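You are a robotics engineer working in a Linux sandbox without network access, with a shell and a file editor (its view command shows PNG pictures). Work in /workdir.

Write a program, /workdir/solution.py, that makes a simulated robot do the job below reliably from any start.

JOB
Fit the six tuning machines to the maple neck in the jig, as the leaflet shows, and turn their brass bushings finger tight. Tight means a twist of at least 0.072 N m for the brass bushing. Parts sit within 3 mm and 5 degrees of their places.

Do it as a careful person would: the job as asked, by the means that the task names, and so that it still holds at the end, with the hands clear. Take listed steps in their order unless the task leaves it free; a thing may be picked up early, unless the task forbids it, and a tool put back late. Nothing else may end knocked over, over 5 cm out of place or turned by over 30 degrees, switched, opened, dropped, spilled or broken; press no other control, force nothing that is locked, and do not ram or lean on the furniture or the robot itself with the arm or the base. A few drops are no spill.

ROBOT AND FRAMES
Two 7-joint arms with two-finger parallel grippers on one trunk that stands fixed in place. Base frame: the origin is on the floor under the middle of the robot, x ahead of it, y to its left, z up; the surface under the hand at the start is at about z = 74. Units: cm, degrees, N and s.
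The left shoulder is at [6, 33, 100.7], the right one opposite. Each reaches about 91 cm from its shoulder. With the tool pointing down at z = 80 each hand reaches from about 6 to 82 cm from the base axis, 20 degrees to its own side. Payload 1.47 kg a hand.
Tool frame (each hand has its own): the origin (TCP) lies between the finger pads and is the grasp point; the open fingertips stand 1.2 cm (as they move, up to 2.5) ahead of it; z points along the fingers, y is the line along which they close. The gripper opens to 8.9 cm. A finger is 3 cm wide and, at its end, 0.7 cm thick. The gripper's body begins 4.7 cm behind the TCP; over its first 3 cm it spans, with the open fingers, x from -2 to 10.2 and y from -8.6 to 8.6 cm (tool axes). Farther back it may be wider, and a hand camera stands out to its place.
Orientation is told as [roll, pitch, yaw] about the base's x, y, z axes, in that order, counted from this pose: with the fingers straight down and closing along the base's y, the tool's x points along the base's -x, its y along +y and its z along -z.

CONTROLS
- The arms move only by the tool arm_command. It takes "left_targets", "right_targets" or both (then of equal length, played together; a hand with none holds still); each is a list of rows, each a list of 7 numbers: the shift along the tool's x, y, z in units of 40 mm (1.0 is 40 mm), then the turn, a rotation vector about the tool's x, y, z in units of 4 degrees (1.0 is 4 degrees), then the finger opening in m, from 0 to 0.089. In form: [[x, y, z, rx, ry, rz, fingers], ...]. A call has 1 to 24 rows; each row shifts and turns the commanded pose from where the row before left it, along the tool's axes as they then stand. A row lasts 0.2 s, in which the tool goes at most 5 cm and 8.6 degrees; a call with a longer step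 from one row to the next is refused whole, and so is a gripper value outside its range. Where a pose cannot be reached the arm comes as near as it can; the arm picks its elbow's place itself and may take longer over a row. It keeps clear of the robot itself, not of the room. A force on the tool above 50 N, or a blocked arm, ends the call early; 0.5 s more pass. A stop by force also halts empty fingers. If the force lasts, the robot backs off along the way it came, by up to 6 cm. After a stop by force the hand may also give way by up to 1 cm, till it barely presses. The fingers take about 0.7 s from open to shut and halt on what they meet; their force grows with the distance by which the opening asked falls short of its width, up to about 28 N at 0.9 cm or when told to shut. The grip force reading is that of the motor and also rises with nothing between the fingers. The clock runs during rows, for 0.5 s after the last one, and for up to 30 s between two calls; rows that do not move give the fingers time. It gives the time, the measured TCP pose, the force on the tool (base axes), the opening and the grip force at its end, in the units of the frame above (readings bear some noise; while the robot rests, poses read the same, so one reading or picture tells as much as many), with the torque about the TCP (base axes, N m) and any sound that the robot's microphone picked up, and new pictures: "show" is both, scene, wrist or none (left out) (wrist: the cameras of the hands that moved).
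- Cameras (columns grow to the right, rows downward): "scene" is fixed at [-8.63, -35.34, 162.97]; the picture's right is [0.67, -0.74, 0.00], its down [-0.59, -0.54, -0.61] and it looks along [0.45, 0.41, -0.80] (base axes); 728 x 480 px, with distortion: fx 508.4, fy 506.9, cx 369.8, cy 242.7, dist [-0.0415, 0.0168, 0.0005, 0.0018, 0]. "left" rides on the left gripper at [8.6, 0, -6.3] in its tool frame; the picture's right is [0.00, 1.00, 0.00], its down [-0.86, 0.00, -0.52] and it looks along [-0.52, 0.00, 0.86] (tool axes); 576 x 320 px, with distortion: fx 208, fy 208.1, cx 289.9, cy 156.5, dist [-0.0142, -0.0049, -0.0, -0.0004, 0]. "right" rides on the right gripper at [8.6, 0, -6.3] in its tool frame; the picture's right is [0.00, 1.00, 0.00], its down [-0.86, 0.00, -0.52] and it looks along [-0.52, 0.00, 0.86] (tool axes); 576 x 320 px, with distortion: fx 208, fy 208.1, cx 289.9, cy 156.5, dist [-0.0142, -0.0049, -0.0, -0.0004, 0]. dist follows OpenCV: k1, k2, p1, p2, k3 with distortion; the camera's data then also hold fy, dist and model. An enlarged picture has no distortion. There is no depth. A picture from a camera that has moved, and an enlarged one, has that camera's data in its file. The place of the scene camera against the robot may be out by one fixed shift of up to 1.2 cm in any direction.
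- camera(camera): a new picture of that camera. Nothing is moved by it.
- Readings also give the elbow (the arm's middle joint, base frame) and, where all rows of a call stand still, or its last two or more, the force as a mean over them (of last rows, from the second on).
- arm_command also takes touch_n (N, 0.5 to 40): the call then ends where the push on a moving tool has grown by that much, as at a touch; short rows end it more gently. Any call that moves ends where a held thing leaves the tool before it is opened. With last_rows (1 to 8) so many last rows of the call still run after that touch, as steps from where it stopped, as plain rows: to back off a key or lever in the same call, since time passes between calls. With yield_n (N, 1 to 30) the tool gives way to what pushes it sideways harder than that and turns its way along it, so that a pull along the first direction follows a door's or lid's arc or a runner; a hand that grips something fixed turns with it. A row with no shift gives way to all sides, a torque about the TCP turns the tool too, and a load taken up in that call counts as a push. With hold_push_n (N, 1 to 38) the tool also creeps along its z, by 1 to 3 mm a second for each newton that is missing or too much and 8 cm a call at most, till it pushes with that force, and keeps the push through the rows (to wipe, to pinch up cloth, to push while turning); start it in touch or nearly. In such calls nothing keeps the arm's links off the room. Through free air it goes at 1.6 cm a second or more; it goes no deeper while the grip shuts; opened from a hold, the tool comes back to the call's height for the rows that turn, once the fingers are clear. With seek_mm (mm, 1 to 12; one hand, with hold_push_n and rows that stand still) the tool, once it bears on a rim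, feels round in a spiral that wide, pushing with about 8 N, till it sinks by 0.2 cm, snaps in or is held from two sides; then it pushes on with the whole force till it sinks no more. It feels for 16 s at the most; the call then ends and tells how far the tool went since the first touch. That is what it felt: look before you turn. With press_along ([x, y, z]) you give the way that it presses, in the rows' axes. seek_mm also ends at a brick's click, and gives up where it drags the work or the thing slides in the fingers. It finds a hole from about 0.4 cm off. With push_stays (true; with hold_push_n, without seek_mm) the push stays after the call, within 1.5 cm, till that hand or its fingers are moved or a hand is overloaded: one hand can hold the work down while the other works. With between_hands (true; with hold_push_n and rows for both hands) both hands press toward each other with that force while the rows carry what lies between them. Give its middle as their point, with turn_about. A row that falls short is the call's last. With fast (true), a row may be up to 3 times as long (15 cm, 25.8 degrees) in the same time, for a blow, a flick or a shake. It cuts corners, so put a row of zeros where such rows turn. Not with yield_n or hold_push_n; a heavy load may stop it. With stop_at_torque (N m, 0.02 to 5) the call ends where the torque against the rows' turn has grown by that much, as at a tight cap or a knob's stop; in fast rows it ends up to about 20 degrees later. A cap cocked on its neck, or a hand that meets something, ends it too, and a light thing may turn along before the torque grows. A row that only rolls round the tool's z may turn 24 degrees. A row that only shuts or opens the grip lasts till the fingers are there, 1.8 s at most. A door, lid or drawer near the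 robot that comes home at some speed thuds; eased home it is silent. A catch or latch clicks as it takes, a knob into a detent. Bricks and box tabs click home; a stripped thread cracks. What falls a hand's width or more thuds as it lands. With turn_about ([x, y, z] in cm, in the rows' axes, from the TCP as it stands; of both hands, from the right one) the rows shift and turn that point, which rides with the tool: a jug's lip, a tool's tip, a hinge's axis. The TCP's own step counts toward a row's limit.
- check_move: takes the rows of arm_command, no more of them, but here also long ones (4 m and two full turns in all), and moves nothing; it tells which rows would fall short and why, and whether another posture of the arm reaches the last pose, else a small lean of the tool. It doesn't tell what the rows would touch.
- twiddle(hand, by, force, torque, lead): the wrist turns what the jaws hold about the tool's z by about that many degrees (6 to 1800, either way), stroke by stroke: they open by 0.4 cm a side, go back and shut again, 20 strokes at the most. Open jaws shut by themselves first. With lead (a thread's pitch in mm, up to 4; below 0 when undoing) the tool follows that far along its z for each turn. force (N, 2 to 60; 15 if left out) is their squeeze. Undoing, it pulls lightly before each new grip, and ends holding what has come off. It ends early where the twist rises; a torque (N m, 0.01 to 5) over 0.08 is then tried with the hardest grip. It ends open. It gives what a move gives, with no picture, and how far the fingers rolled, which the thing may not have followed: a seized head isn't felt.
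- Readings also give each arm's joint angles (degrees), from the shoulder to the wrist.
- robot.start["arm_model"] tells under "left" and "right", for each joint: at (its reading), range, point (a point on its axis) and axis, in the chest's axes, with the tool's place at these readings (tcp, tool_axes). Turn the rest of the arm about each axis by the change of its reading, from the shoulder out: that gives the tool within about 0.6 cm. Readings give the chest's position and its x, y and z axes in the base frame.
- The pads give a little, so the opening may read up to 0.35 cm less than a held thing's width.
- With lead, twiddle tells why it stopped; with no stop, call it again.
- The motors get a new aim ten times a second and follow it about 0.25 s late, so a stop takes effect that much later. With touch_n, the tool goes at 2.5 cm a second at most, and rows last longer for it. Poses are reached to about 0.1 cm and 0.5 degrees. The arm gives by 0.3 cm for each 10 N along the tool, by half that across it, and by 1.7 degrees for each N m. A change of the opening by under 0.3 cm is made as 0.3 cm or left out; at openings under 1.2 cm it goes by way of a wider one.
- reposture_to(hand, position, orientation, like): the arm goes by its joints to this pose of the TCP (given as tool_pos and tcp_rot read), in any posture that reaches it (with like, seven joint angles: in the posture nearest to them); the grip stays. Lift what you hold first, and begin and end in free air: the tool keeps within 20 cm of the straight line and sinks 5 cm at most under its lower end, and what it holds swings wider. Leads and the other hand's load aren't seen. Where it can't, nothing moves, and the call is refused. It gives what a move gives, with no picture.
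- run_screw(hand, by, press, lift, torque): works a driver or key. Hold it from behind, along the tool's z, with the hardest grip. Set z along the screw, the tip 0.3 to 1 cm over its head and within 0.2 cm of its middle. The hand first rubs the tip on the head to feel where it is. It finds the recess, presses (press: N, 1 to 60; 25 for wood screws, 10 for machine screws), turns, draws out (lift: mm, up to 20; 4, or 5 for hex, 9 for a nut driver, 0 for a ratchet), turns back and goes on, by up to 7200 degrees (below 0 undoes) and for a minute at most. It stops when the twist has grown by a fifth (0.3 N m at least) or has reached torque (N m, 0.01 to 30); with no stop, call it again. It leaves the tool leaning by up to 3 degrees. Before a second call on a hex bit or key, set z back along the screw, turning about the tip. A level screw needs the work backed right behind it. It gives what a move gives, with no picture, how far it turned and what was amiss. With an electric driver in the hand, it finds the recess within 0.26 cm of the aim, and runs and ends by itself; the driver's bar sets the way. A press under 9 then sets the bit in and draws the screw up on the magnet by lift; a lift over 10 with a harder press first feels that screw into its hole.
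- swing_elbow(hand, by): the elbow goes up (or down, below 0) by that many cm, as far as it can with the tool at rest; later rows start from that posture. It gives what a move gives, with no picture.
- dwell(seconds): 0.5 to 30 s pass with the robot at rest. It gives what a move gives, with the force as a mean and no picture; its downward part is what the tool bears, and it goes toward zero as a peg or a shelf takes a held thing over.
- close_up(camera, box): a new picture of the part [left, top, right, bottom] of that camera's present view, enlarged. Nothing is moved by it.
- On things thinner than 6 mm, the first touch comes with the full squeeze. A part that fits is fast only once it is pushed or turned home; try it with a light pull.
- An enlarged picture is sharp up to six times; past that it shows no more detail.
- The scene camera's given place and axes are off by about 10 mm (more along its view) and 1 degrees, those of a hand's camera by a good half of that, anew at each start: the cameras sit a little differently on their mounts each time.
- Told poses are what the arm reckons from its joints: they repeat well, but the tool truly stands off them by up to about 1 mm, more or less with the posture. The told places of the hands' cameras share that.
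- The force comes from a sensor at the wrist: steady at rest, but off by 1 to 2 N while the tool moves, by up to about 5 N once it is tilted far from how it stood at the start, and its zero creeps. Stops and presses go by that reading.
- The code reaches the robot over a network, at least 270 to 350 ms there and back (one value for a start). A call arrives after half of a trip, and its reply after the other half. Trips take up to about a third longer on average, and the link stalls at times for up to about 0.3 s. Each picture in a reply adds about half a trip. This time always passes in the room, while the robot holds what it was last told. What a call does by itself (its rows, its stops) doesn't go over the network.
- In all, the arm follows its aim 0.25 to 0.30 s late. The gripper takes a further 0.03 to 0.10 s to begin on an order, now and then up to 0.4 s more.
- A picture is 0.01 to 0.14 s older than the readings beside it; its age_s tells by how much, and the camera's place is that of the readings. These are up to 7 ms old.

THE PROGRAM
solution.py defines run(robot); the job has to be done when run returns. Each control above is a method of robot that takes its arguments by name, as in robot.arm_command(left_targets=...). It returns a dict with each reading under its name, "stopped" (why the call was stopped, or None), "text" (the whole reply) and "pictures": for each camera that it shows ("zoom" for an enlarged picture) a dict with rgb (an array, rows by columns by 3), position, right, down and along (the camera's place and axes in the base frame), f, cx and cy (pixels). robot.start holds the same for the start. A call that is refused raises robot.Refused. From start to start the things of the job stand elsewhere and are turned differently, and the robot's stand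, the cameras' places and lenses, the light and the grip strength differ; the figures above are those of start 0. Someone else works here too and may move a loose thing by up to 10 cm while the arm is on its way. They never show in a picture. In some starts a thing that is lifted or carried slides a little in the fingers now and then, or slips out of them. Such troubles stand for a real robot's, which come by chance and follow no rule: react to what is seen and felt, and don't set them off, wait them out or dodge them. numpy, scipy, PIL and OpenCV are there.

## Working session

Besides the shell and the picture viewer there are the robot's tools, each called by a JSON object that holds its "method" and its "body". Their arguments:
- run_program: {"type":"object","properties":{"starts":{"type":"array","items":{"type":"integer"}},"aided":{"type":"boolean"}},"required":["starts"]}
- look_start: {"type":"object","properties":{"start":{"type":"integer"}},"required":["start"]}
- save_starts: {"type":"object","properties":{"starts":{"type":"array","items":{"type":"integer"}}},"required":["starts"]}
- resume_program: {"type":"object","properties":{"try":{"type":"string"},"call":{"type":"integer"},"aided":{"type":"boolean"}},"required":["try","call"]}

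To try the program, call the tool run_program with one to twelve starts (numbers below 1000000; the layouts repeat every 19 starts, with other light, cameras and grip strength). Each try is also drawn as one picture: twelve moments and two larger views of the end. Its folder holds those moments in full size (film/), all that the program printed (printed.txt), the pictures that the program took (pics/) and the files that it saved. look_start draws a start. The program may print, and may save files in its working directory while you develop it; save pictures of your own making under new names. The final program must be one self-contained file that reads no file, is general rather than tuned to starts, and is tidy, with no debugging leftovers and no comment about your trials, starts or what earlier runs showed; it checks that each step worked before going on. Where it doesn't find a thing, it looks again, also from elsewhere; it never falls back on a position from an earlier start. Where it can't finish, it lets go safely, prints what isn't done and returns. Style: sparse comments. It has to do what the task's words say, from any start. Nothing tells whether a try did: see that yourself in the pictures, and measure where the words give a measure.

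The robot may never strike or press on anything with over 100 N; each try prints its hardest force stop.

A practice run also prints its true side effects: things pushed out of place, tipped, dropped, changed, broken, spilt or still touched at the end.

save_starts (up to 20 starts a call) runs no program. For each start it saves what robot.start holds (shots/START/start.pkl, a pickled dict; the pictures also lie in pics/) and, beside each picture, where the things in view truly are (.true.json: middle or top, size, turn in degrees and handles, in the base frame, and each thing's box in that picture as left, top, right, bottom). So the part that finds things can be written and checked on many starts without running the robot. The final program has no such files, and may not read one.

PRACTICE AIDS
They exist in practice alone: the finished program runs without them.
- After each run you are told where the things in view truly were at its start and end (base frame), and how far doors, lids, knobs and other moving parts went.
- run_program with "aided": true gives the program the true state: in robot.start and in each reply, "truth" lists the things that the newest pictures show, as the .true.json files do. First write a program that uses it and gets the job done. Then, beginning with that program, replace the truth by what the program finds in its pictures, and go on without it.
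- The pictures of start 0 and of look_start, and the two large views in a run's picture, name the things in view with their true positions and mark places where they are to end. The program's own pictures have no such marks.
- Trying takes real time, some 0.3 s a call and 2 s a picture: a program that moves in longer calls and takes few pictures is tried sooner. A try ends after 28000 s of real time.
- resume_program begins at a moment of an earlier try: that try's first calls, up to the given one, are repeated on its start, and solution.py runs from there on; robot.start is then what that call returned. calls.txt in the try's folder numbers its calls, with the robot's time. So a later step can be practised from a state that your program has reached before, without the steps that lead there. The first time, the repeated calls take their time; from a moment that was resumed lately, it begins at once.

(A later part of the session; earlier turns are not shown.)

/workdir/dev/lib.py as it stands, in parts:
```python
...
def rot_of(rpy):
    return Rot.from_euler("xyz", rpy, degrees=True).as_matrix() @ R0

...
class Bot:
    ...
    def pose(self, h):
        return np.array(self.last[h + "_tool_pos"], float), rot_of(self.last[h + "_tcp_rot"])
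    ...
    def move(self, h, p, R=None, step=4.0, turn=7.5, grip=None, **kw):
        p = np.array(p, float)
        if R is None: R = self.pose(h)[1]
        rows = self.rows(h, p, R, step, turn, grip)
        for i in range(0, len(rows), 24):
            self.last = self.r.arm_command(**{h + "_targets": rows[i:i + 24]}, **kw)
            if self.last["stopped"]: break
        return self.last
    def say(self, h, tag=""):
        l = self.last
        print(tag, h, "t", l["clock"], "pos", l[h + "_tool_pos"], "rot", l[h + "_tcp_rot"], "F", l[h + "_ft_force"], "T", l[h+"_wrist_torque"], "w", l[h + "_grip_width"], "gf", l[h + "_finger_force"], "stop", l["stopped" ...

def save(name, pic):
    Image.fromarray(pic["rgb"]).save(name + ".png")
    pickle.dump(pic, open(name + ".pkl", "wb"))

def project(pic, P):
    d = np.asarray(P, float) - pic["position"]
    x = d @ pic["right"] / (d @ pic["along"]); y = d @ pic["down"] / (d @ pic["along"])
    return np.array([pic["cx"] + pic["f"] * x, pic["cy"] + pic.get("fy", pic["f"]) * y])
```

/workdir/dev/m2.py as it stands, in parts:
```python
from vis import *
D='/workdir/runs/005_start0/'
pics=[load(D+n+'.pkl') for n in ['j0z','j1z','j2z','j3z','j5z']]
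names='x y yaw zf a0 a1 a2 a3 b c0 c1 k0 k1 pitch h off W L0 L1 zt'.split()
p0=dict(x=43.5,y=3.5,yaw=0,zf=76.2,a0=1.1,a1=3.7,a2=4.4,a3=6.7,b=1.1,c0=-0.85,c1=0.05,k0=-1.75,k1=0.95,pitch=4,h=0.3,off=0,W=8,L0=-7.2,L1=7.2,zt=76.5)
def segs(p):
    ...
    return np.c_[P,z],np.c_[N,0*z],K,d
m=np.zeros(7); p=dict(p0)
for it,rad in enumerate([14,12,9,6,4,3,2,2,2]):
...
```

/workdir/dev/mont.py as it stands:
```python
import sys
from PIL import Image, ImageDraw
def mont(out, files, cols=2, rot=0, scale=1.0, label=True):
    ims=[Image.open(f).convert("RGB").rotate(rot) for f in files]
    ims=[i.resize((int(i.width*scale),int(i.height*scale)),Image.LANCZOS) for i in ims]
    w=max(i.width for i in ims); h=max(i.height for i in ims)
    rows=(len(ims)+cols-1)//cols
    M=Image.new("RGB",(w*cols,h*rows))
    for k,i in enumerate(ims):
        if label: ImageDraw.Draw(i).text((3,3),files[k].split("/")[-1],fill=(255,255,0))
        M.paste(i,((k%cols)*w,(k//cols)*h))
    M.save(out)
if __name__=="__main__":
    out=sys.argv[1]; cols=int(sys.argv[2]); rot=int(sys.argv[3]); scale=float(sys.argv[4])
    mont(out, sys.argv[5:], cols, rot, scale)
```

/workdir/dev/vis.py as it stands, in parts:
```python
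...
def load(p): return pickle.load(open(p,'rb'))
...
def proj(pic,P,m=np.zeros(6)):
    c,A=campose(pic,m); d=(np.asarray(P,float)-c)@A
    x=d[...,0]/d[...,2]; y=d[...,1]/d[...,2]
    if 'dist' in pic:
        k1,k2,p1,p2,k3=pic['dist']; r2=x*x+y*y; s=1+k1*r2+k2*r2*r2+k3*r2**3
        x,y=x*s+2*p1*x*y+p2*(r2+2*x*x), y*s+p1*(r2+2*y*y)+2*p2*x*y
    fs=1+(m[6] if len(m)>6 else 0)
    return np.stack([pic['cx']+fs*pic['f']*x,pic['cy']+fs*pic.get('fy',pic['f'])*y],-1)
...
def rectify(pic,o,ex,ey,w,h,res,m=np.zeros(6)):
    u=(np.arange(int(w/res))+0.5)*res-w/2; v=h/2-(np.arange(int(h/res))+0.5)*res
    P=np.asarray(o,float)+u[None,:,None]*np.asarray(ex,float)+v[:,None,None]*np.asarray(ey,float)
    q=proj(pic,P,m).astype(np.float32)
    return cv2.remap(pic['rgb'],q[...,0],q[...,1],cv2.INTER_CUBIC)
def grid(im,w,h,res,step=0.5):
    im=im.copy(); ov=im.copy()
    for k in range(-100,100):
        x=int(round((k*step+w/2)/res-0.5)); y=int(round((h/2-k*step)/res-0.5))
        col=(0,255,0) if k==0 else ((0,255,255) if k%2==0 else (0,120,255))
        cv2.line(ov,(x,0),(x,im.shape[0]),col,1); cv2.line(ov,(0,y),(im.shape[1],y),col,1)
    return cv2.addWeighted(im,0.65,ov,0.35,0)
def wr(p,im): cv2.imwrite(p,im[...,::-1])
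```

```bash
cd /workdir && cat > dev/e3.py <<'EOF'
CAM = np.array([8.6, 0, -6.3]); ALONG = np.array([-0.5188, 0, 0.8549])
def run(robot):
    b = Bot(robot)
    def shot(h, name, P=None, z=None):
        if P is None:
            r = robot.camera(camera=h); pic = r["pictures"][h]
        else:
            p, R = b.pose(h)
            fake = dict(position=p + R @ CAM, right=R[:, 1], down=R @ np.array([-0.8549, 0, -0.5188]), along=R @ ALONG, f=208, cx=289.9, cy=156.5)
            u, v = project(fake, P)
            w, hh = 288 / z, 160 / z
            u = np.clip(u, w, 576 - w); v = np.clip(v, hh, 320 - hh)
            r = robot.close_up(camera=h, box=[int(u - w), int(v - hh), int(u + w), int(v + hh)]); pic = r["pictures"]["zoom"]
        pic = dict(pic); pic["tool"] = b.pose(h); pic["joints"] = b.last[h + "_joint angles"]
        save(name, pic)
        return r
    def view(h, P, dist, yaw, pitch, off=(0, 0, 0)):
        R = rot_of([0, pitch, yaw])
        b.move(h, np.array(P) - R @ (CAM + ALONG * dist) + off, R); b.last = robot.dwell(seconds=0.5); b.say(h)
    b.move("left", [35, 45, 110], rot_of([0, 0, 0]))
    h = "right"
    b.move(h, [40, -10, 95], rot_of([0, 0, 0])); b.say(h, "A")
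    for k in range(2): b.last = robot.dwell(seconds=0.5); b.say(h, "dw")
    for k in range(2): b.last = robot.arm_command(right_targets=[[0] * 6 + [0.089]]); b.say(h, "zero")
    for k in range(4): b.last = robot.arm_command(right_targets=[[0, 0.005, 0, 0, 0, 0, 0.089]]); b.say(h, "y+0.02")
    for k in range(3): b.last = robot.arm_command(right_targets=[[0, 1, 0, 0, 0, 0, 0.089]]); b.say(h, "y+4")
    for k in range(3): b.last = robot.arm_command(right_targets=[[0, -1, 0, 0, 0, 0, 0.089]]); b.say(h, "y-4")
    b.last = robot.dwell(seconds=1); b.say(h, "dw")
    print(b.last["text"]); print(list(b.last.keys()))
    print(robot.check_move(right_targets=[[0, 0, 0, 0, 0, -30, 0.089]]))
    J = [43.5, 3.1, 76.7]
    for i, (yaw, pitch, d, off) in enumerate([(0, 15, 22, (0, 0, 0)), (0, 15, 22, (0, -9, 0)), (0, 15, 22, (0, 9, 0)), (0, 15, 22, (6, 0, 0)), (0, 15, 30, (0, 0, 0)), (0, -15, 22, (0, 0, 0)), (-45, 10, 22, (0, 0, 0)), (-90, 20, 22, (0, 0, 0)), (-90, -10, 22, (0, 0, 0)), (-180, 20, 24, (0, 0, 0)), (-270, 10, 22, (0, 0, 0))]):
        if yaw < -100: b.move(h, [40, -2, 94], rot_of([0, 0, yaw + 45]))
        view(h, J, d, yaw, pitch, off); r = shot(h, "j%d" % i, J, 1.8 if d < 25 else 2.5)
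    print(list(r.keys()), r["text"])
    view(h, J, 17, -270, -10); shot(h, "pk0", [45.8, -0.7, 76.7], 6); shot(h, "pk1", [41.2, -0.7, 76.7], 6)
    T = [54.3, -31.7, 75.5]
    b.move(h, [45, -25, 92], rot_of([0, 0, -270]))
    for i, (yaw, pitch) in enumerate([(-304, 0), (-214, 0), (-124, 0), (-124, 30), (-124, -25), (-34, 30), (-34, 0), (-34, -35)]):
        view(h, T, 17, yaw, pitch); shot(h, "t%d" % i, T, 4.5)
    B = [42.7, -33.1, 74.7]
    for i, (yaw, pitch) in enumerate([(-30, -40), (-30, -10), (-30, 20), (-90, 10), (-120, -30)]):
        view(h, B, 17, yaw, pitch); shot(h, "b%d" % i, B, 6)
    N = [29.5, 1.5, 75.5]
    b.move(h, [35, -15, 92], rot_of([0, 0, -120]))
    for i, (yaw, pitch) in enumerate([(-180, 10), (-90, 10), (0, 20), (0, -30)]):
        view(h, N, 20, yaw, pitch); shot(h, "n%d" % i, N, 2.2)
    b.move(h, [30, -25, 95], rot_of([0, 0, 0]))
    b.move(h, [32, -27, 78], rot_of([0, 0, 0]), grip=0.0); b.say(h)
    b.move(h, [32, -27, 75], step=0.2, touch_n=3); b.say(h, "touch closed"); b.last = robot.dwell(seconds=1); b.say(h)
    shot(h, "f0", [32, -27, 74.5], 4)
    for w in (0.0055, 0.012, 0.02, 0.05):
        b.move(h, [32, -27, 77.5], grip=w); b.move(h, [32, -27, 77.5]); b.move(h, [32, -27, 75], step=0.1, touch_n=3); b.say(h, "touch %g" % w); b.last = robot.dwell(seconds=1); b.say(h)
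        shot(h, "f%d" % (w * 1000), [32, -27, 74.5], 4 if w < 0.03 else 2)
    b.move(h, [35, -30, 100])
    h = "left"
    b.move(h, [35, 20, 100], rot_of([0, 0, 0]))
    for i, (yaw, pitch, d, off) in enumerate([(0, 15, 22, (0, 0, 0)), (0, 15, 22, (0, 9, 0)), (0, -15, 22, (0, 0, 0)), (90, 15, 22, (0, 0, 0)), (180, 20, 24, (0, 0, 0))]):
        if yaw > 100: b.move(h, [40, 5, 94], rot_of([0, 0, yaw - 45]))
        view(h, J, d, yaw, pitch, off); shot(h, "lj%d" % i, J, 1.8)
    b.move(h, [35, 25, 97], rot_of([0, 0, 90]))
    H = [43.2, 49, 78]
    for i, (yaw, pitch) in enumerate([(90, 25), (90, -20), (0, 20), (0, -20)]):
        view(h, H, 22, yaw, pitch); shot(h, "h%d" % i, H, 2.5)
    H = [32, 49, 76]
    for i, (yaw, pitch) in enumerate([(0, -30), (0, 25), (90, 25)]):
        view(h, H, 20, yaw, pitch); shot(h, "e%d" % i, H, 2.5)
    b.move(h, [35, 25, 110], rot_of([0, 0, 0])); shot(h, "all")
EOF
cat dev/lib.py dev/e3.py > solution.py
```

```text
(no output)
```

{"method": "run_program", "body": {"starts": [0]}}

```text
start 0: the program ran to its end; ended at 260 s after 177 calls; force stops 0; side effects: none; picture: runs/006_start0/film.png
truly, at the start (base frame, cm): maple neck middle [30.7, 23.9, 75.4], turned -93.0 degrees; tuning machine middle [38.6, -10.4, 75.9], turned 80.0 degrees; tuning machine middle [23.8, -32.4, 75.9], turned 95.0 degrees; tuning machine middle [66.8, -18.4, 75.9], turned 140.0 degrees; tuning machine middle [54.3, -31.7, 75.9], turned -34.0 degrees; tuning machine middle [57.4, -8.9, 75.9], turned 169.0 degrees; tuning machine middle [50.5, -15.1, 75.9], turned 114.0 degrees; brass bushing middle [42.7, -33.1, 74.7], turned 171.0 degrees; brass bushing middle [41.7, -16.6, 74.7], turned -98.0 degrees; brass bushing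 middle [22.4, -4.9, 74.7], turned -60.0 degrees; brass bushing middle [42.1, -27.1, 74.7], turned 109.0 degrees; brass bushing middle [23.0, 13.6, 74.7], turned 94.0 degrees; brass bushing middle [42.1, -20.3, 74.7], turned -83.0 degrees; leaflet middle [63.5, 23.2, 87.3], turned -88.0 degrees; small peg board middle [28.5, -16.0, 74.9], turned -90.0 degrees
truly, at the end (base frame, cm): maple neck middle [30.7, 23.9, 75.4], turned -93.0 degrees; tuning machine middle [38.6, -10.4, 75.9], turned 80.0 degrees; tuning machine middle [23.8, -32.4, 75.9], turned 95.0 degrees; tuning machine middle [66.8, -18.4, 75.9], turned 140.0 degrees; tuning machine middle [54.3, -31.7, 75.9], turned -34.0 degrees; tuning machine middle [57.4, -8.9, 75.9], turned 169.0 degrees; tuning machine middle [50.5, -15.1, 75.9], turned 114.0 degrees; brass bushing middle [42.7, -33.1, 74.7], turned 171.0 degrees; brass bushing middle [41.7, -16.6, 74.7], turned -98.0 degrees; brass bushing middle [22.4, -4.9, 74.7], turned -60.0 degrees; brass bushing middle [42.1, -27.1, 74.7], turned 109.0 degrees; brass bushing middle [23.0, 13.6, 74.7], turned 94.0 degrees; brass bushing middle [42.1, -20.3, 74.7], turned -83.0 degrees; small peg board middle [28.5, -16.0, 74.9], turned -90.0 degrees; leaflet middle [63.5, 23.2, 87.3], turned -88.0 degrees
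got
 right t 178.2 pos [32.03, -26.99, 76.52] rot [-0.3, 0.0, 0.0] F [-0.4, -0.4, 0.3] T [0.05, -0.07, 0.01] w 1.2 gf 0.1 stop None
touch 0.02 right t 184.0 pos [32.03, -26.96, 76.55] rot [-0.3, 0.0, 0.0] F [-0.5, -0.9, 0.7] T [0.11, -0.07, 0.0] w 2.0 gf 0.0 stop stopped in row 12 (right hand): the force on the tool changed by as much as was asked; the commanded pose now lies on the row's line, as far along as the tool got
 right t 185.8 pos [32.03, -26.95, 76.55] rot [-0.3, 0.0, 0.0] F [-0.5, -0.8, 0.7] T [0.11, -0.09, 0.0] w 2.0 gf 0.0 stop None
touch 0.05 right t 192.8 pos [32.04, -27.03, 76.29] rot [-0.3, 0.0, 0.0] F [-0.3, -0.7, 0.4] T [0.11, -0.05, 0.01] w 4.99 gf 0.1 stop stopped in row 15 (right hand): the force on the tool changed by as much as was asked; the commanded pose now lies on the row's line, as far along as the tool got
 right t 194.6 pos [32.04, -27.02, 76.29] rot [-0.3, 0.0, 0.0] F [-0.3, -0.7, 0.6] T [0.1, -0.04, 0.01] w 4.99 gf 0.0 stop None
 left t 203.1 pos [44.05, 3.07, 89.61] rot [-0.2, 14.7, 0.0] F [-0.5, 0.2, 0.2] T [-0.04, -0.08, 0.0] w 8.88 gf 0.1 stop None
 left t 206.5 pos [44.05, 12.12, 89.43] rot [-0.2, 15.3, 0.1] F [-0.3, 0.2, 0.3] T [-0.03, -0.06, 0.0] w 8.88 gf 0.0 stop None
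 left t 210.2 pos [37.52, 3.13, 88.12] rot [0.2, -15.0, -0.2] F [-0.2, 0.0, 0.3] T [-0.03, -0.01, 0.0] w 8.88 gf 0.1 stop None
 left t 215.5 pos [43.49, 3.61, 89.46] rot [-0.2, 15.1, 89.9] F [0.1, 0.1, 0.4] T [-0.01, 0.02, 0.01] w 8.88 gf 0.1 stop None
 left t 221.9 pos [42.23, 3.12, 91.4] rot [-0.1, 20.1, 179.8] F [0.1, 0.1, 0.3] T [-0.02, 0.03, 0.01] w 8.88 gf 0.2 stop None
 left t 229.6 pos [43.09, 51.66, 90.48] rot [0.4, 24.8, 90.1] F [0.2, 0.1, 0.2] T [-0.01, 0.03, -0.01] w 8.88 gf 0.2 stop None
 left t 233.6 pos [43.26, 42.11, 88.87] rot [-0.2, -19.7, 90.1] F [-0.2, 0.1, 0.1] T [-0.02, -0.03, -0.02] w 8.88 gf 0.1 stop None
 left t 238.9 pos [44.84, 49.05, 90.72] rot [0.0, 20.0, 0.2] F [-0.2, 0.2, 0.2] T [-0.03, -0.04, 0.01] w 8.88 gf 0.0 stop None
 left t 242.8 pos [36.27, 48.94, 88.81] rot [0.2, -20.0, 0.0] F [0.3, 0.1, 0.1] T [-0.01, 0.05, 0.01] w 8.88 gf 0.2 stop None
 left t 246.3 pos [29.59, 48.98, 86.27] rot [0.1, -25.8, 0.0] F [0.0, 0.0, 0.2] T [0.01, 0.02, 0.02] w 8.88 gf 0.1 stop None
 left t 250.4 pos [34.99, 49.0, 86.53] rot [-0.1, 25.1, -0.1] F [-0.4, -0.1, 0.1] T [0.0, -0.07, 0.0] w 8.88 gf 0.0 stop None
 left t 255.8 pos [31.99, 51.99, 86.5] rot [0.0, 25.0, 89.7] F [-0.1, -0.2, 0.4] T [0.06, -0.03, 0.01] w 8.88 gf 0.0 stop None
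```

```bash
cd /workdir; d=$(ls -d runs/*|tail -1); echo $d; sed -e 's/ F \[.*T \[[^]]*\]//' $d/printed.txt | cut -c1-700 | head -60; grep -A1 touch $d/printed.txt
```

```text
runs/006_start0
A right t 4.0 pos [40.0, -10.04, 94.97] rot [-0.2, 0.0, -0.1] w 8.88 gf 0.0 stop None
dw right t 5.2 pos [39.98, -10.01, 95.0] rot [0.0, -0.1, 0.0] w 8.88 gf 0.0 stop None
dw right t 6.6 pos [39.98, -10.01, 95.0] rot [0.0, -0.1, 0.0] w 8.88 gf 0.1 stop None
zero right t 7.6 pos [39.98, -10.01, 95.0] rot [0.0, -0.1, 0.0] w 8.88 gf 0.0 stop None
zero right t 8.7 pos [39.98, -10.01, 95.0] rot [0.0, -0.1, 0.0] w 8.88 gf 0.1 stop None
y+0.02 right t 9.7 pos [39.98, -10.01, 95.0] rot [0.0, -0.1, 0.0] w 8.88 gf 0.0 stop None
y+0.02 right t 10.8 pos [39.98, -10.01, 95.0] rot [0.0, -0.1, 0.0] w 8.88 gf 0.0 stop None
y+0.02 right t 11.8 pos [40.05, -9.93, 94.98] rot [0.0, -0.1, 0.0] w 8.88 gf 0.0 stop None
y+0.02 right t 12.8 pos [40.04, -9.94, 94.98] rot [0.0, -0.1, 0.0] w 8.88 gf 0.2 stop None
y+4 right t 13.8 pos [39.98, -5.84, 94.97] rot [-0.2, 0.0, -0.1] w 8.88 gf 0.1 stop None
y+4 right t 14.9 pos [40.06, -1.95, 94.99] rot [-0.1, 0.0, -0.2] w 8.88 gf 0.1 stop None
y+4 right t 15.9 pos [40.0, 2.05, 94.92] rot [-0.2, 0.0, -0.1] w 8.88 gf 0.0 stop None
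y-4 right t 17.0 pos [39.93, -1.85, 94.95] rot [0.1, 0.0, 0.0] w 8.88 gf 0.0 stop None
y-4 right t 18.1 pos [40.04, -5.94, 95.02] rot [0.1, -0.1, -0.1] w 8.88 gf 0.0 stop None
y-4 right t 19.2 pos [39.94, -9.85, 94.99] rot [0.1, -0.1, 0.0] w 8.88 gf 0.1 stop None
dw right t 21.1 pos [39.98, -9.87, 94.99] rot [0.0, 0.0, 0.0] w 8.88 gf 0.1 stop None
clock: 21.1
left_tool_pos: [34.92, 44.98, 110.05]
left_tcp_rot: [0.0, 0.0, -0.1]
left_ft_force: [0.2, -0.1, 0.2]
left_mean force: [0.11, 0.0, 0.1]
left_wrist_torque: [0.01, 0.04, -0.01]
left_grip_width: 8.88
left_finger_force: 0.0
left_joint angles: [44.8, -49.2, -39.9, 121.7, -29.5, 98.6, -168.8]
left_elbow: [-5.49, 49.19, 122.9]
right_tool_pos: [39.98, -9.87, 94.99]
right_tcp_rot: [0.0, 0.0, 0.0]
right_ft_force: [0.2, -0.2, 0.0]
right_mean force: [-0.01, -0.27, 0.05]
right_wrist_torque: [0.03, 0.03, -0.01]
right_grip_width: 8.88
right_finger_force: 0.1
right_joint angles: [90.5, -16.9, -52.5, 130.2, -15.3, 61.1, -133.3]
right_elbow: [10.21, -38.41, 129.69]
chest position: [0.01, -0.0, 100.7]
chest axes: [[1.0, 0.0, 0.0], [0.0, 1.0, 0.0], [0.0, 0.0, 1.0]]
['stopped', 'text', 'clock', 'left_tool_pos', 'left_tcp_rot', 'left_ft_force', 'left_mean force', 'left_wrist_torque', 'left_grip_width', 'left_finger_force', 'left_joint angles', 'left_elbow', 'right_tool_pos', 'right_tcp_rot', 'right_ft_force', 'right_mean force', 'right_wrist_torque', 'right_grip_width', 'right_finger_force', 'right_joint angles', 'right_elbow', 'chest position', 'chest axes', 'pictures']
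{'stopped': None, 'text': 'right hand would fall short: row 1 (row 1: joint 2, 7 at its end (1 is at the shoulder); short by 0.1 cm and 31.0 degrees; another posture of the arm reaches the last pose)', 'right hand would fall short': 'row 1 (row 1: joint 2, 7 at its end (1 is at the shoulder); short by 0.1 cm and 31.0 degrees; another posture of the arm reaches the last pose)', 'pictures': {}}
 right t 25.1 pos [44.05, 2.96, 89.52] rot [-0.1, 15.0, 0.0] w 8.88 gf 0.0 stop None
 right t 29.2 pos [44.0, -5.79, 89.45] rot [-0.1, 15.0, 0.0] w 8.88 gf 0.1 stop None
 right t 33.0 pos [44.01, 12.12, 89.57] rot [0.3, 15.0, 0.2] w 8.88 gf 0.1 stop None
 right t 36.5 pos [50.05, 3.07, 89.56] rot [-0.3, 15.0, -0.1] w 8.88 gf 0.0 stop None
 right t 39.8 pos [41.73, 3.11, 97.17] rot [0.0, 14.9, 0.0] w 8.88 gf 0.1 stop None
 right t 43.4 pos [37.52, 3.15, 88.07] rot [0.1, -14.8, 0.0] w 8.88 gf 0.2 stop None
 right t 47.5 pos [43.05, 3.54, 89.55] rot [0.3, 9.8, -44.9] w 8.88 gf 0.0 stop None
 right t 51.6 pos [43.54, 1.43, 89.39] rot [-0.6, 20.0, -90.4] w 8.88 gf 0.1 stop None
 right t 55.3 pos [43.52, 8.08, 88.51] rot [0.3, -9.9, -90.0] w 8.88 gf 0.1 stop None
 right t 61.6 pos [42.3, 3.13, 91.4] rot [0.2, 20.2, -179.8] w 8.88 gf 0.0 stop None
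 right t 68.1 pos [43.5, 2.5, 89.51] rot [0.3, 10.0, 89.7] w 8.88 gf 0.2 stop None
['stopped', 'text', '1.77 times; it has an f, cx and cy of its own', 'pictures'] 1.77 times; it has an f, cx and cy of its own
 right t 71.4 pos [43.56, 1.39, 84.73] rot [0.0, -9.8, 90.0] w 8.88 gf 0.0 stop None
 right t 78.0 pos [54.18, -31.85, 83.79] rot [-0.5, 0.1, 55.8] w 8.88 gf 0.0 stop None
 right t 83.3 pos [54.45, -31.86, 83.85] rot [-0.1, -0.1, 146.2] w 8.88 gf 0.0 stop None
 right t 88.4 pos [54.46, -31.45, 83.71] rot [-0.2, 0.0, -124.0] w 8.88 gf 0.0 stop None
 right t 92.1 pos [52.08, -35.02, 82.76] rot [0.1, 30.0, -124.0] w 8.88 gf 0.0 stop None
 right t 97.2 pos [56.29, -28.71, 82.86] rot [0.2, -24.9, -124.1] w 8.88 gf 0.0 stop None
 right t 102.7 pos [57.58, -33.91, 82.69] rot [0.0, 30.2, -34.1] w 8.88 gf 0.0 stop None
 right t 107.2 pos [54.11, -31.56, 83.76] rot [0.0, 0.1, -34.0] w 8.88 gf 0.1 stop None
 right t 111.0 pos [50.3, -28.92, 82.1] rot [-0.3, -35.1, -33.8] w 8.88 gf 0.0 stop None
touch closed right t 159.8 pos [32.06, -26.98, 76.43] rot [-0.3, 0.0, 0.0] F [-0.3, -1.0, 1.0] T [0.13, -0.05, 0.0] w 0.0 gf 22.2 stop stopped in row 11 (right hand): the force on the tool changed by as much as was asked; the commanded pose now lies on the row's line, as far along as the tool got
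 right t 161.6 pos [32.06, -26.97, 76.43] rot [-0.3, 0.0, 0.0] F [-0.4, -0.9, 0.9] T [0.13, -0.06, 0.01] w 0.0 gf 22.7 stop None
touch 0.0055 right t 168.1 pos [32.03, -27.01, 76.49] rot [-0.3, 0.0, 0.0] F [-0.4, -0.5, 0.7] T [0.08, -0.04, 0.01] w 0.6 gf 0.0 stop stopped in row 13 (right hand): the force on the tool changed by as much as was asked; the commanded pose now lies on the row's line, as far along as the tool got
 right t 169.9 pos [32.03, -27.01, 76.49] rot [-0.3, 0.0, 0.0] F [-0.6, -0.4, 0.6] T [0.06, -0.09, 0.01] w 0.6 gf 0.0 stop None
touch 0.012 right t 176.4 pos [32.03, -26.99, 76.52] rot [-0.3, 0.0, 0.0] F [-0.3, -0.6, 0.7] T [0.09, -0.03, 0.01] w 1.2 gf 0.0 stop stopped in row 12 (right hand): the force on the tool changed by as much as was asked; the commanded pose now lies on the row's line, as far along as the tool got
 right t 178.2 pos [32.03, -26.99, 76.52] rot [-0.3, 0.0, 0.0] F [-0.4, -0.4, 0.3] T [0.05, -0.07, 0.01] w 1.2 gf 0.1 stop None
touch 0.02 right t 184.0 pos [32.03, -26.96, 76.55] rot [-0.3, 0.0, 0.0] F [-0.5, -0.9, 0.7] T [0.11, -0.07, 0.0] w 2.0 gf 0.0 stop stopped in row 12 (right hand): the force on the tool changed by as much as was asked; the commanded pose now lies on the row's line, as far along as the tool got
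 right t 185.8 pos [32.03, -26.95, 76.55] rot [-0.3, 0.0, 0.0] F [-0.5, -0.8, 0.7] T [0.11, -0.09, 0.0] w 2.0 gf 0.0 stop None
touch 0.05 right t 192.8 pos [32.04, -27.03, 76.29] rot [-0.3, 0.0, 0.0] F [-0.3, -0.7, 0.4] T [0.11, -0.05, 0.01] w 4.99 gf 0.1 stop stopped in row 15 (right hand): the force on the tool changed by as much as was asked; the commanded pose now lies on the row's line, as far along as the tool got
 right t 194.6 pos [32.04, -27.02, 76.29] rot [-0.3, 0.0, 0.0] F [-0.3, -0.7, 0.6] T [0.1, -0.04, 0.01] w 4.99 gf 0.0 stop None
```

```bash
cd /workdir/dev && sed -i "s#D='/workdir/runs/005_start0/'#D='/workdir/runs/006_start0/'#; s#\['j0z','j1z','j2z','j3z','j5z'\]#['j%d'%i for i in range(11)]#; s#y=3.5,yaw=0,zf=76.2#y=3.2,yaw=0.4,zf=76.2#; s#^m=np.zeros(7)#m=np.array([-.5,-.4,0,-.1,.5,0,0])#" m2.py && python3 m2.py; cd ../runs/006_start0;  python3 ../../dev/mont.py /tmp/a.png 3 0 1 pk0.png pk1.png j0.png h0.png h1.png h3.png e0.png e1.png n3.png f0.png f5.png f12.png
```

```text
0 2065 0.858 [-0.398 -0.424  0.274 -0.356  0.383  0.553 -0.012] 
1 2084 0.842 [-0.402 -0.411  0.302 -0.33   0.39   0.523 -0.013] 
2 2047 0.753 [-0.397 -0.374  0.259 -0.256  0.376  0.531 -0.013] {'x': 43.514, 'y': 3.121, 'yaw': -0.113, 'zf': 76.333, 'a0': 1.1, 'a1': 3.7, 'a2': 4.4, 'a3': 6.7, 'b': 1.1, 'c0': -0.85, 'c1': 0.05, 'k0': -1.75, 'k1': 0.95, 'pitch': 4.0, 'h': 0.3, 'off': 0.0, 'W': 8.0, 'L0': -7.2, 'L1': 7.2, 'zt': 76.5}
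3 1871 0.165 [-0.324 -0.123  0.704  0.111  0.23   0.528 -0.   ] 
4 2083 0.165 [-0.3   -0.132  0.759  0.095  0.169  0.528  0.   ] 
5 2082 0.167 [-0.299 -0.131  0.76   0.095  0.168  0.529  0.   ] 
6 2082 0.167 [-0.299 -0.131  0.76   0.095  0.168  0.529  0.   ] 
7 2082 0.167 [-0.299 -0.131  0.76   0.095  0.168  0.529  0.   ] 
8 2082 0.167 [-0.299 -0.131  0.76   0.095  0.168  0.529  0.   ] {'x': 43.513, 'y': 3.127, 'yaw': -0.099, 'zf': 76.476, 'a0': 1.057, 'a1': 3.543, 'a2': 4.207, 'a3': 6.345, 'b': 1.045, 'c0': -0.848, 'c1': 0.044, 'k0': -1.697, 'k1': 0.893, 'pitch': 3.801, 'h': 0.478, 'off': -0.001, 'W': 7.509, 'L0': -7.018, 'L1': 6.801, 'zt': 76.956}
0.19112230791786358 209
0.16967890026960597 199
0.10539787465515088 199
0.3094333765284122 163
0.13140092976149603 167
0.17343587358339368 202
0.18584549243390686 208
0.15742444708444964 182
0.14896315299182383 176
0.13587534387674188 197
0.21612736659026097 173
```

View /tmp/a.png

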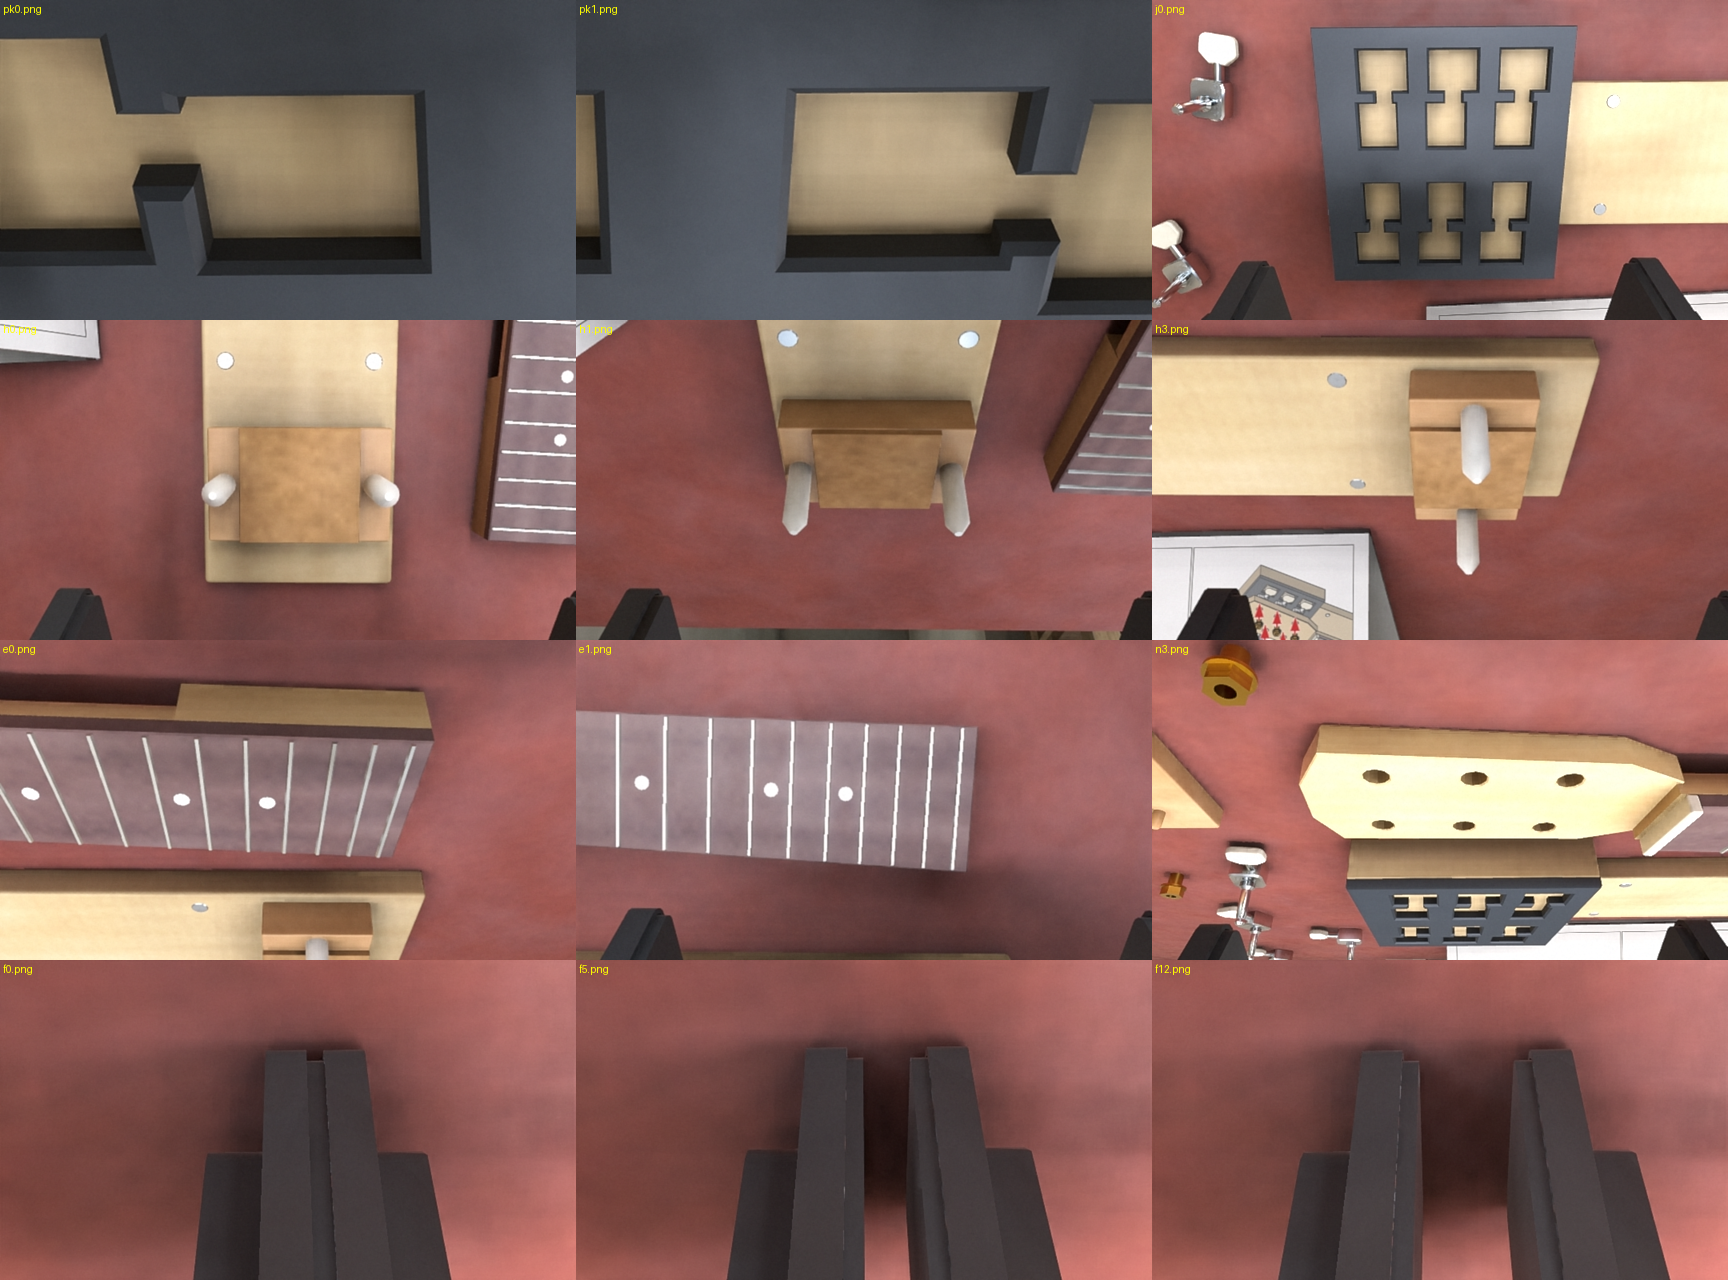

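```bash
cd /workdir/dev && cat > m3.py <<'EOF'
from vis import *
D='/workdir/runs/006_start0/'
m=np.load('m_right0.npy')
L=lambda n: load(D+n+'.pkl')
a=np.radians(-34); ex=np.array([np.cos(a),np.sin(a),0]); ey=np.array([-np.sin(a),np.cos(a),0]); ez=np.array([0,0,1.])
C=np.array([54.3,-31.7,0])
res=0.0125
def R(n,o,e1,e2,w=7,h=5): return grid(rectify(L(n),o,e1,e2,w,h,res,m),w,h,res)
ims=[R('t5',C+[0,0,75.0],ey,-ex),R('t3',C+[0,0,75.0],ey,-ex),R('t1',C+[0,0,75.0],ey,-ex),
     R('t5',C+[0,0,74.7],ey,-ex),R('t7',C+[0,0,76]-0.2*ex,ey,ez),R('t4',C+[0,0,76]-1.5*ey,ex,ez)]
wr('/tmp/a.png',np.vstack([np.hstack(ims[:3]),np.hstack(ims[3:])]))
EOF
python3 m3.py
```

```text
(no output)
```

View /tmp/a.png

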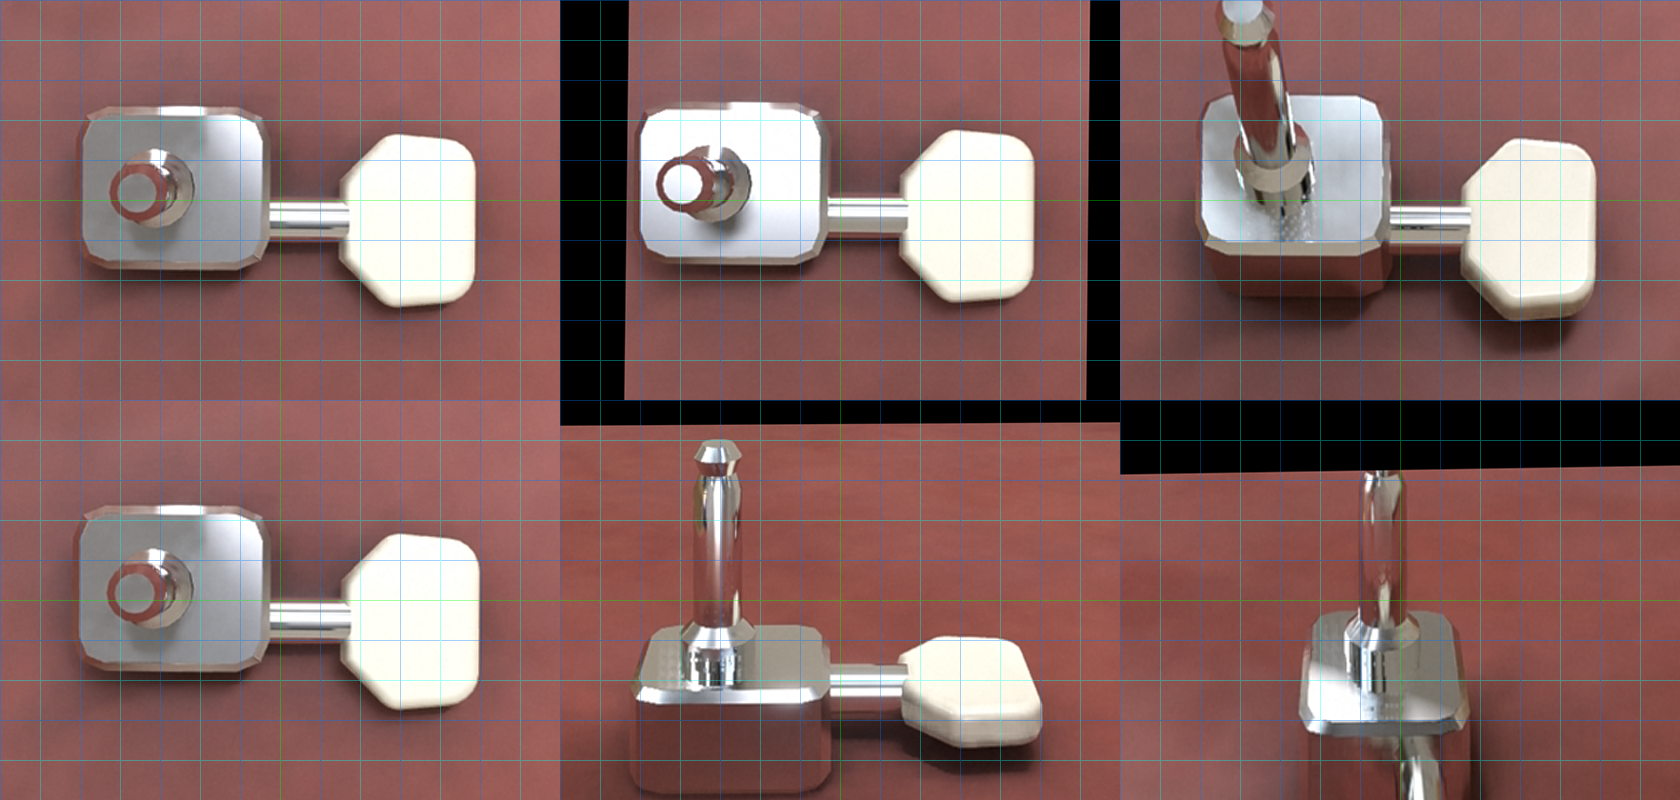

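```bash
cd /workdir/dev && cat > m4.py <<'EOF'
from vis import *
D='/workdir/runs/006_start0/'
m=np.load('m_right0.npy')
L=lambda n: load(D+n+'.pkl')
def edges(pic,P,T,rad,m=m):
    im=ndi.gaussian_filter(pic['rgb'].astype(np.float32),(0.7,0.7,0))
    q=proj(pic,P,m); t=proj(pic,P+0.01*T,m)-q; t/=np.linalg.norm(t,axis=1)[:,None]; n=np.c_[-t[:,1],t[:,0]]
    s=np.arange(-rad,rad+0.01,0.25); xy=q[:,None]+n[:,None]*s[None,:,None]
    pr=np.stack([ndi.map_coordinates(im[...,c],[xy[...,1],xy[...,0]],order=3,mode='nearest') for c in range(3)],-1)
    g=np.linalg.norm(np.gradient(pr,axis=1),axis=2)
    j=g.argmax(1); ok=(g.max(1)>1.5)&(j>0)&(j<len(s)-1)&(q[:,0]>5)&(q[:,0]<570)&(q[:,1]>5)&(q[:,1]<315)
    return q+n*s[j][:,None],n,ok
def sil(pic,V,step=0.12,m=m):
    q=proj(pic,V,m); h=cv2.convexHull(q.astype(np.float32),returnPoints=False)[:,0]
    I=[];J=[];F=[]; acc=0
    for a,b in zip(h,np.roll(h,-1)):
        l=np.linalg.norm(q[a]-q[b]); k=int((acc+l)/4)-int(acc/4); acc+=l
        for f in (np.arange(k)+0.5)/max(k,1): I.append(a);J.append(b);F.append(f)
    return np.array(I),np.array(J),np.array(F)[:,None]
def loop(n,k=1):
    I=np.repeat(np.arange(n),k); return I,(I+1)%n,np.tile((np.arange(k)+0.5)/k,n)[:,None]
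def circle(r,z,n=24,x=0,y=0):
    a=np.arange(n)*2*np.pi/n; return np.c_[x+r*np.cos(a),y+r*np.sin(a),np.full(n,z)]
def fitmodel(pics,parts,p,free,rads,out,m=m,crop=None):
    def W(p,V):
        return V@Rot.from_euler('z',p['yaw'],degrees=True).as_matrix().T+[p['x'],p['y'],74]
    for rad in rads:
        obs=[]
        for pic in pics:
            for k,(V,kind) in enumerate(parts(p)):
                V=W(p,V); I,J,F=sil(pic,V,m=m) if kind==0 else loop(len(V),kind)
                P=V[I]*(1-F)+V[J]*F; e,n,ok=edges(pic,P,V[J]-V[I],rad,m); obs.append((pic,k,I[ok],J[ok],F[ok],e[ok],n[ok]))
        def res(x):
            pp=dict(p); pp.update(zip(free,x)); Vs=[W(pp,V) for V,_ in parts(pp)]
            return np.concatenate([((proj(pic,Vs[k][I]*(1-F)+Vs[k][J]*F,m)-e)*n).sum(1) for pic,k,I,J,F,e,n in obs])
        r=least_squares(res,[p[k] for k in free],loss='cauchy',f_scale=max(0.5,rad/4)); p.update(zip(free,r.x))
    print(len(r.fun),np.median(abs(r.fun)).round(2),{k:round(float(v),3) for k,v in p.items()})
    ims=[]
    for pic in pics:
        im=pic['rgb'].copy()
        for pc,k,I,J,F,e,n in obs:
            if pc is pic:
                V=W(p,parts(p)[k][0])
                for q in proj(pic,V[I]*(1-F)+V[J]*F,m): cv2.circle(im,tuple(int(round(c*16)) for c in q),12,(0,255,0),-1,cv2.LINE_AA,4)
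        ims.append(im if crop is None else im[:,crop:-crop])
    while len(ims)%4: ims.append(ims[0]*0)
    wr(out,np.vstack([np.hstack(ims[i:i+4]) for i in range(0,len(ims),4)]))
    return p
if __name__=='__main__':
  def tuner(p):
    half=np.array([[p['k0'],p['w0']],[p['k1'],p['w1']],[p['k2'],p['w2']],[p['k3'],p['w3']]])
    o=np.vstack([half,half[::-1]*[1,-1]]); c=o.mean(0)
    oi=c+(o-c)*(1-p['rnd'])
    key=np.vstack([np.c_[o,np.full(8,p['kz']+s*p['kh']*0.6)] for s in(-1,1)]+[np.c_[oi,np.full(8,p['kz']+s*p['kh'])] for s in(-1,1)])+[0,p['ko'],0]
    key=key[:,[1,0,2]]*[-1,1,1]
    a,b0,b1,c=p['bw'],p['b0'],p['b1'],p['bc']
    top=np.array([[-a+c,b0],[a-c,b0],[a,b0+c],[a,b1-c],[a-c,b1],[-a+c,b1],[-a,b1-c],[-a,b0+c]])
    return [(key,0),(np.c_[top,np.full(8,p['bz'])],5),(circle(p['pr'],p['pz'],16),1)]
  a=np.radians(-34)
  p=dict(x=54.3+1.5*np.sin(a)-0.15*np.cos(a),y=-31.7-1.5*np.cos(a)-0.15*np.sin(a),yaw=-34,k0=2.3,w0=.45,k1=2.9,w1=1.08,k2=3.75,w2=1.0,k3=3.97,w3=.75,rnd=0.1,kz=0.6,kh=0.3,ko=-0.4,bw=0.88,b0=-0.85,b1=1.25,bc=0.2,bz=1.2,pr=0.2,pz=3.8)
  pics=[L('t%d'%i) for i in range(8)]
  p=fitmodel(pics,tuner,p,['x','y','yaw','bz','kz','pz'],[10,8,5],'/tmp/a.png')
  p=fitmodel(pics,tuner,p,list(p),[5,4,3,3,2],'/tmp/a.png',crop=90)
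  def bush(p):
    return [(circle(p['hr'],p['top'],24),1),(circle(p['hex']/np.cos(np.pi/6),p['top'],6),8),
            (np.vstack([circle(p['sr'],0.0),circle(p['sr'],p['f0']),circle(p['fr'],p['f0']),circle(p['fr'],p['f1']),circle(p['hex']/np.cos(np.pi/6),p['top'],6)]),0)]
  p=dict(x=42.7,y=-33.1,yaw=171+30,hr=0.32,top=1.5,hex=0.65,sr=0.43,f0=0.8,f1=0.92,fr=0.8)
  pics=[L('b%d'%i) for i in range(5)]
  for y0 in (171,201):
    q=dict(p,yaw=y0); q=fitmodel(pics,bush,q,['x','y','top'],[10,6],'/tmp/b%d.png'%y0); q=fitmodel(pics,bush,q,list(q),[6,4,3,2],'/tmp/b%d.png'%y0,crop=140)
EOF
python3 m4.py; python3 mont.py /tmp/b.png 1 0 1 /tmp/b171.png /tmp/b201.png
```

```text
1046 1.12 {'x': 53.275, 'y': -32.856, 'yaw': -34.351, 'k0': 2.3, 'w0': 0.45, 'k1': 2.9, 'w1': 1.08, 'k2': 3.75, 'w2': 1.0, 'k3': 3.97, 'w3': 0.75, 'rnd': 0.1, 'kz': 0.727, 'kh': 0.3, 'ko': -0.4, 'bw': 0.88, 'b0': -0.85, 'b1': 1.25, 'bc': 0.2, 'bz': 1.32, 'pr': 0.2, 'pz': 3.663}
905 0.54 {'x': 53.24, 'y': -32.893, 'yaw': -34.499, 'k0': 2.35, 'w0': 0.517, 'k1': 2.935, 'w1': 1.095, 'k2': 3.788, 'w2': 1.021, 'k3': 4.034, 'w3': 0.782, 'rnd': 0.02, 'kz': 0.723, 'kh': 0.19, 'ko': -0.391, 'bw': 0.902, 'b0': -0.847, 'b1': 1.352, 'bc': 0.235, 'bz': 1.317, 'pr': 0.208, 'pz': 3.672}
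636 2.07 {'x': 42.694, 'y': -33.189, 'yaw': 171.0, 'hr': 0.32, 'top': 1.575, 'hex': 0.65, 'sr': 0.43, 'f0': 0.8, 'f1': 0.92, 'fr': 0.8}
499 0.65 {'x': 42.667, 'y': -33.172, 'yaw': 175.755, 'hr': 0.311, 'top': 1.6, 'hex': 0.621, 'sr': 0.371, 'f0': 1.08, 'f1': 1.197, 'fr': 0.776}
699 1.89 {'x': 42.687, 'y': -33.175, 'yaw': 201.0, 'hr': 0.32, 'top': 1.577, 'hex': 0.65, 'sr': 0.43, 'f0': 0.8, 'f1': 0.92, 'fr': 0.8}
694 0.56 {'x': 42.666, 'y': -33.176, 'yaw': 201.011, 'hr': 0.312, 'top': 1.601, 'hex': 0.604, 'sr': 0.371, 'f0': 1.064, 'f1': 1.199, 'fr': 0.774}
```

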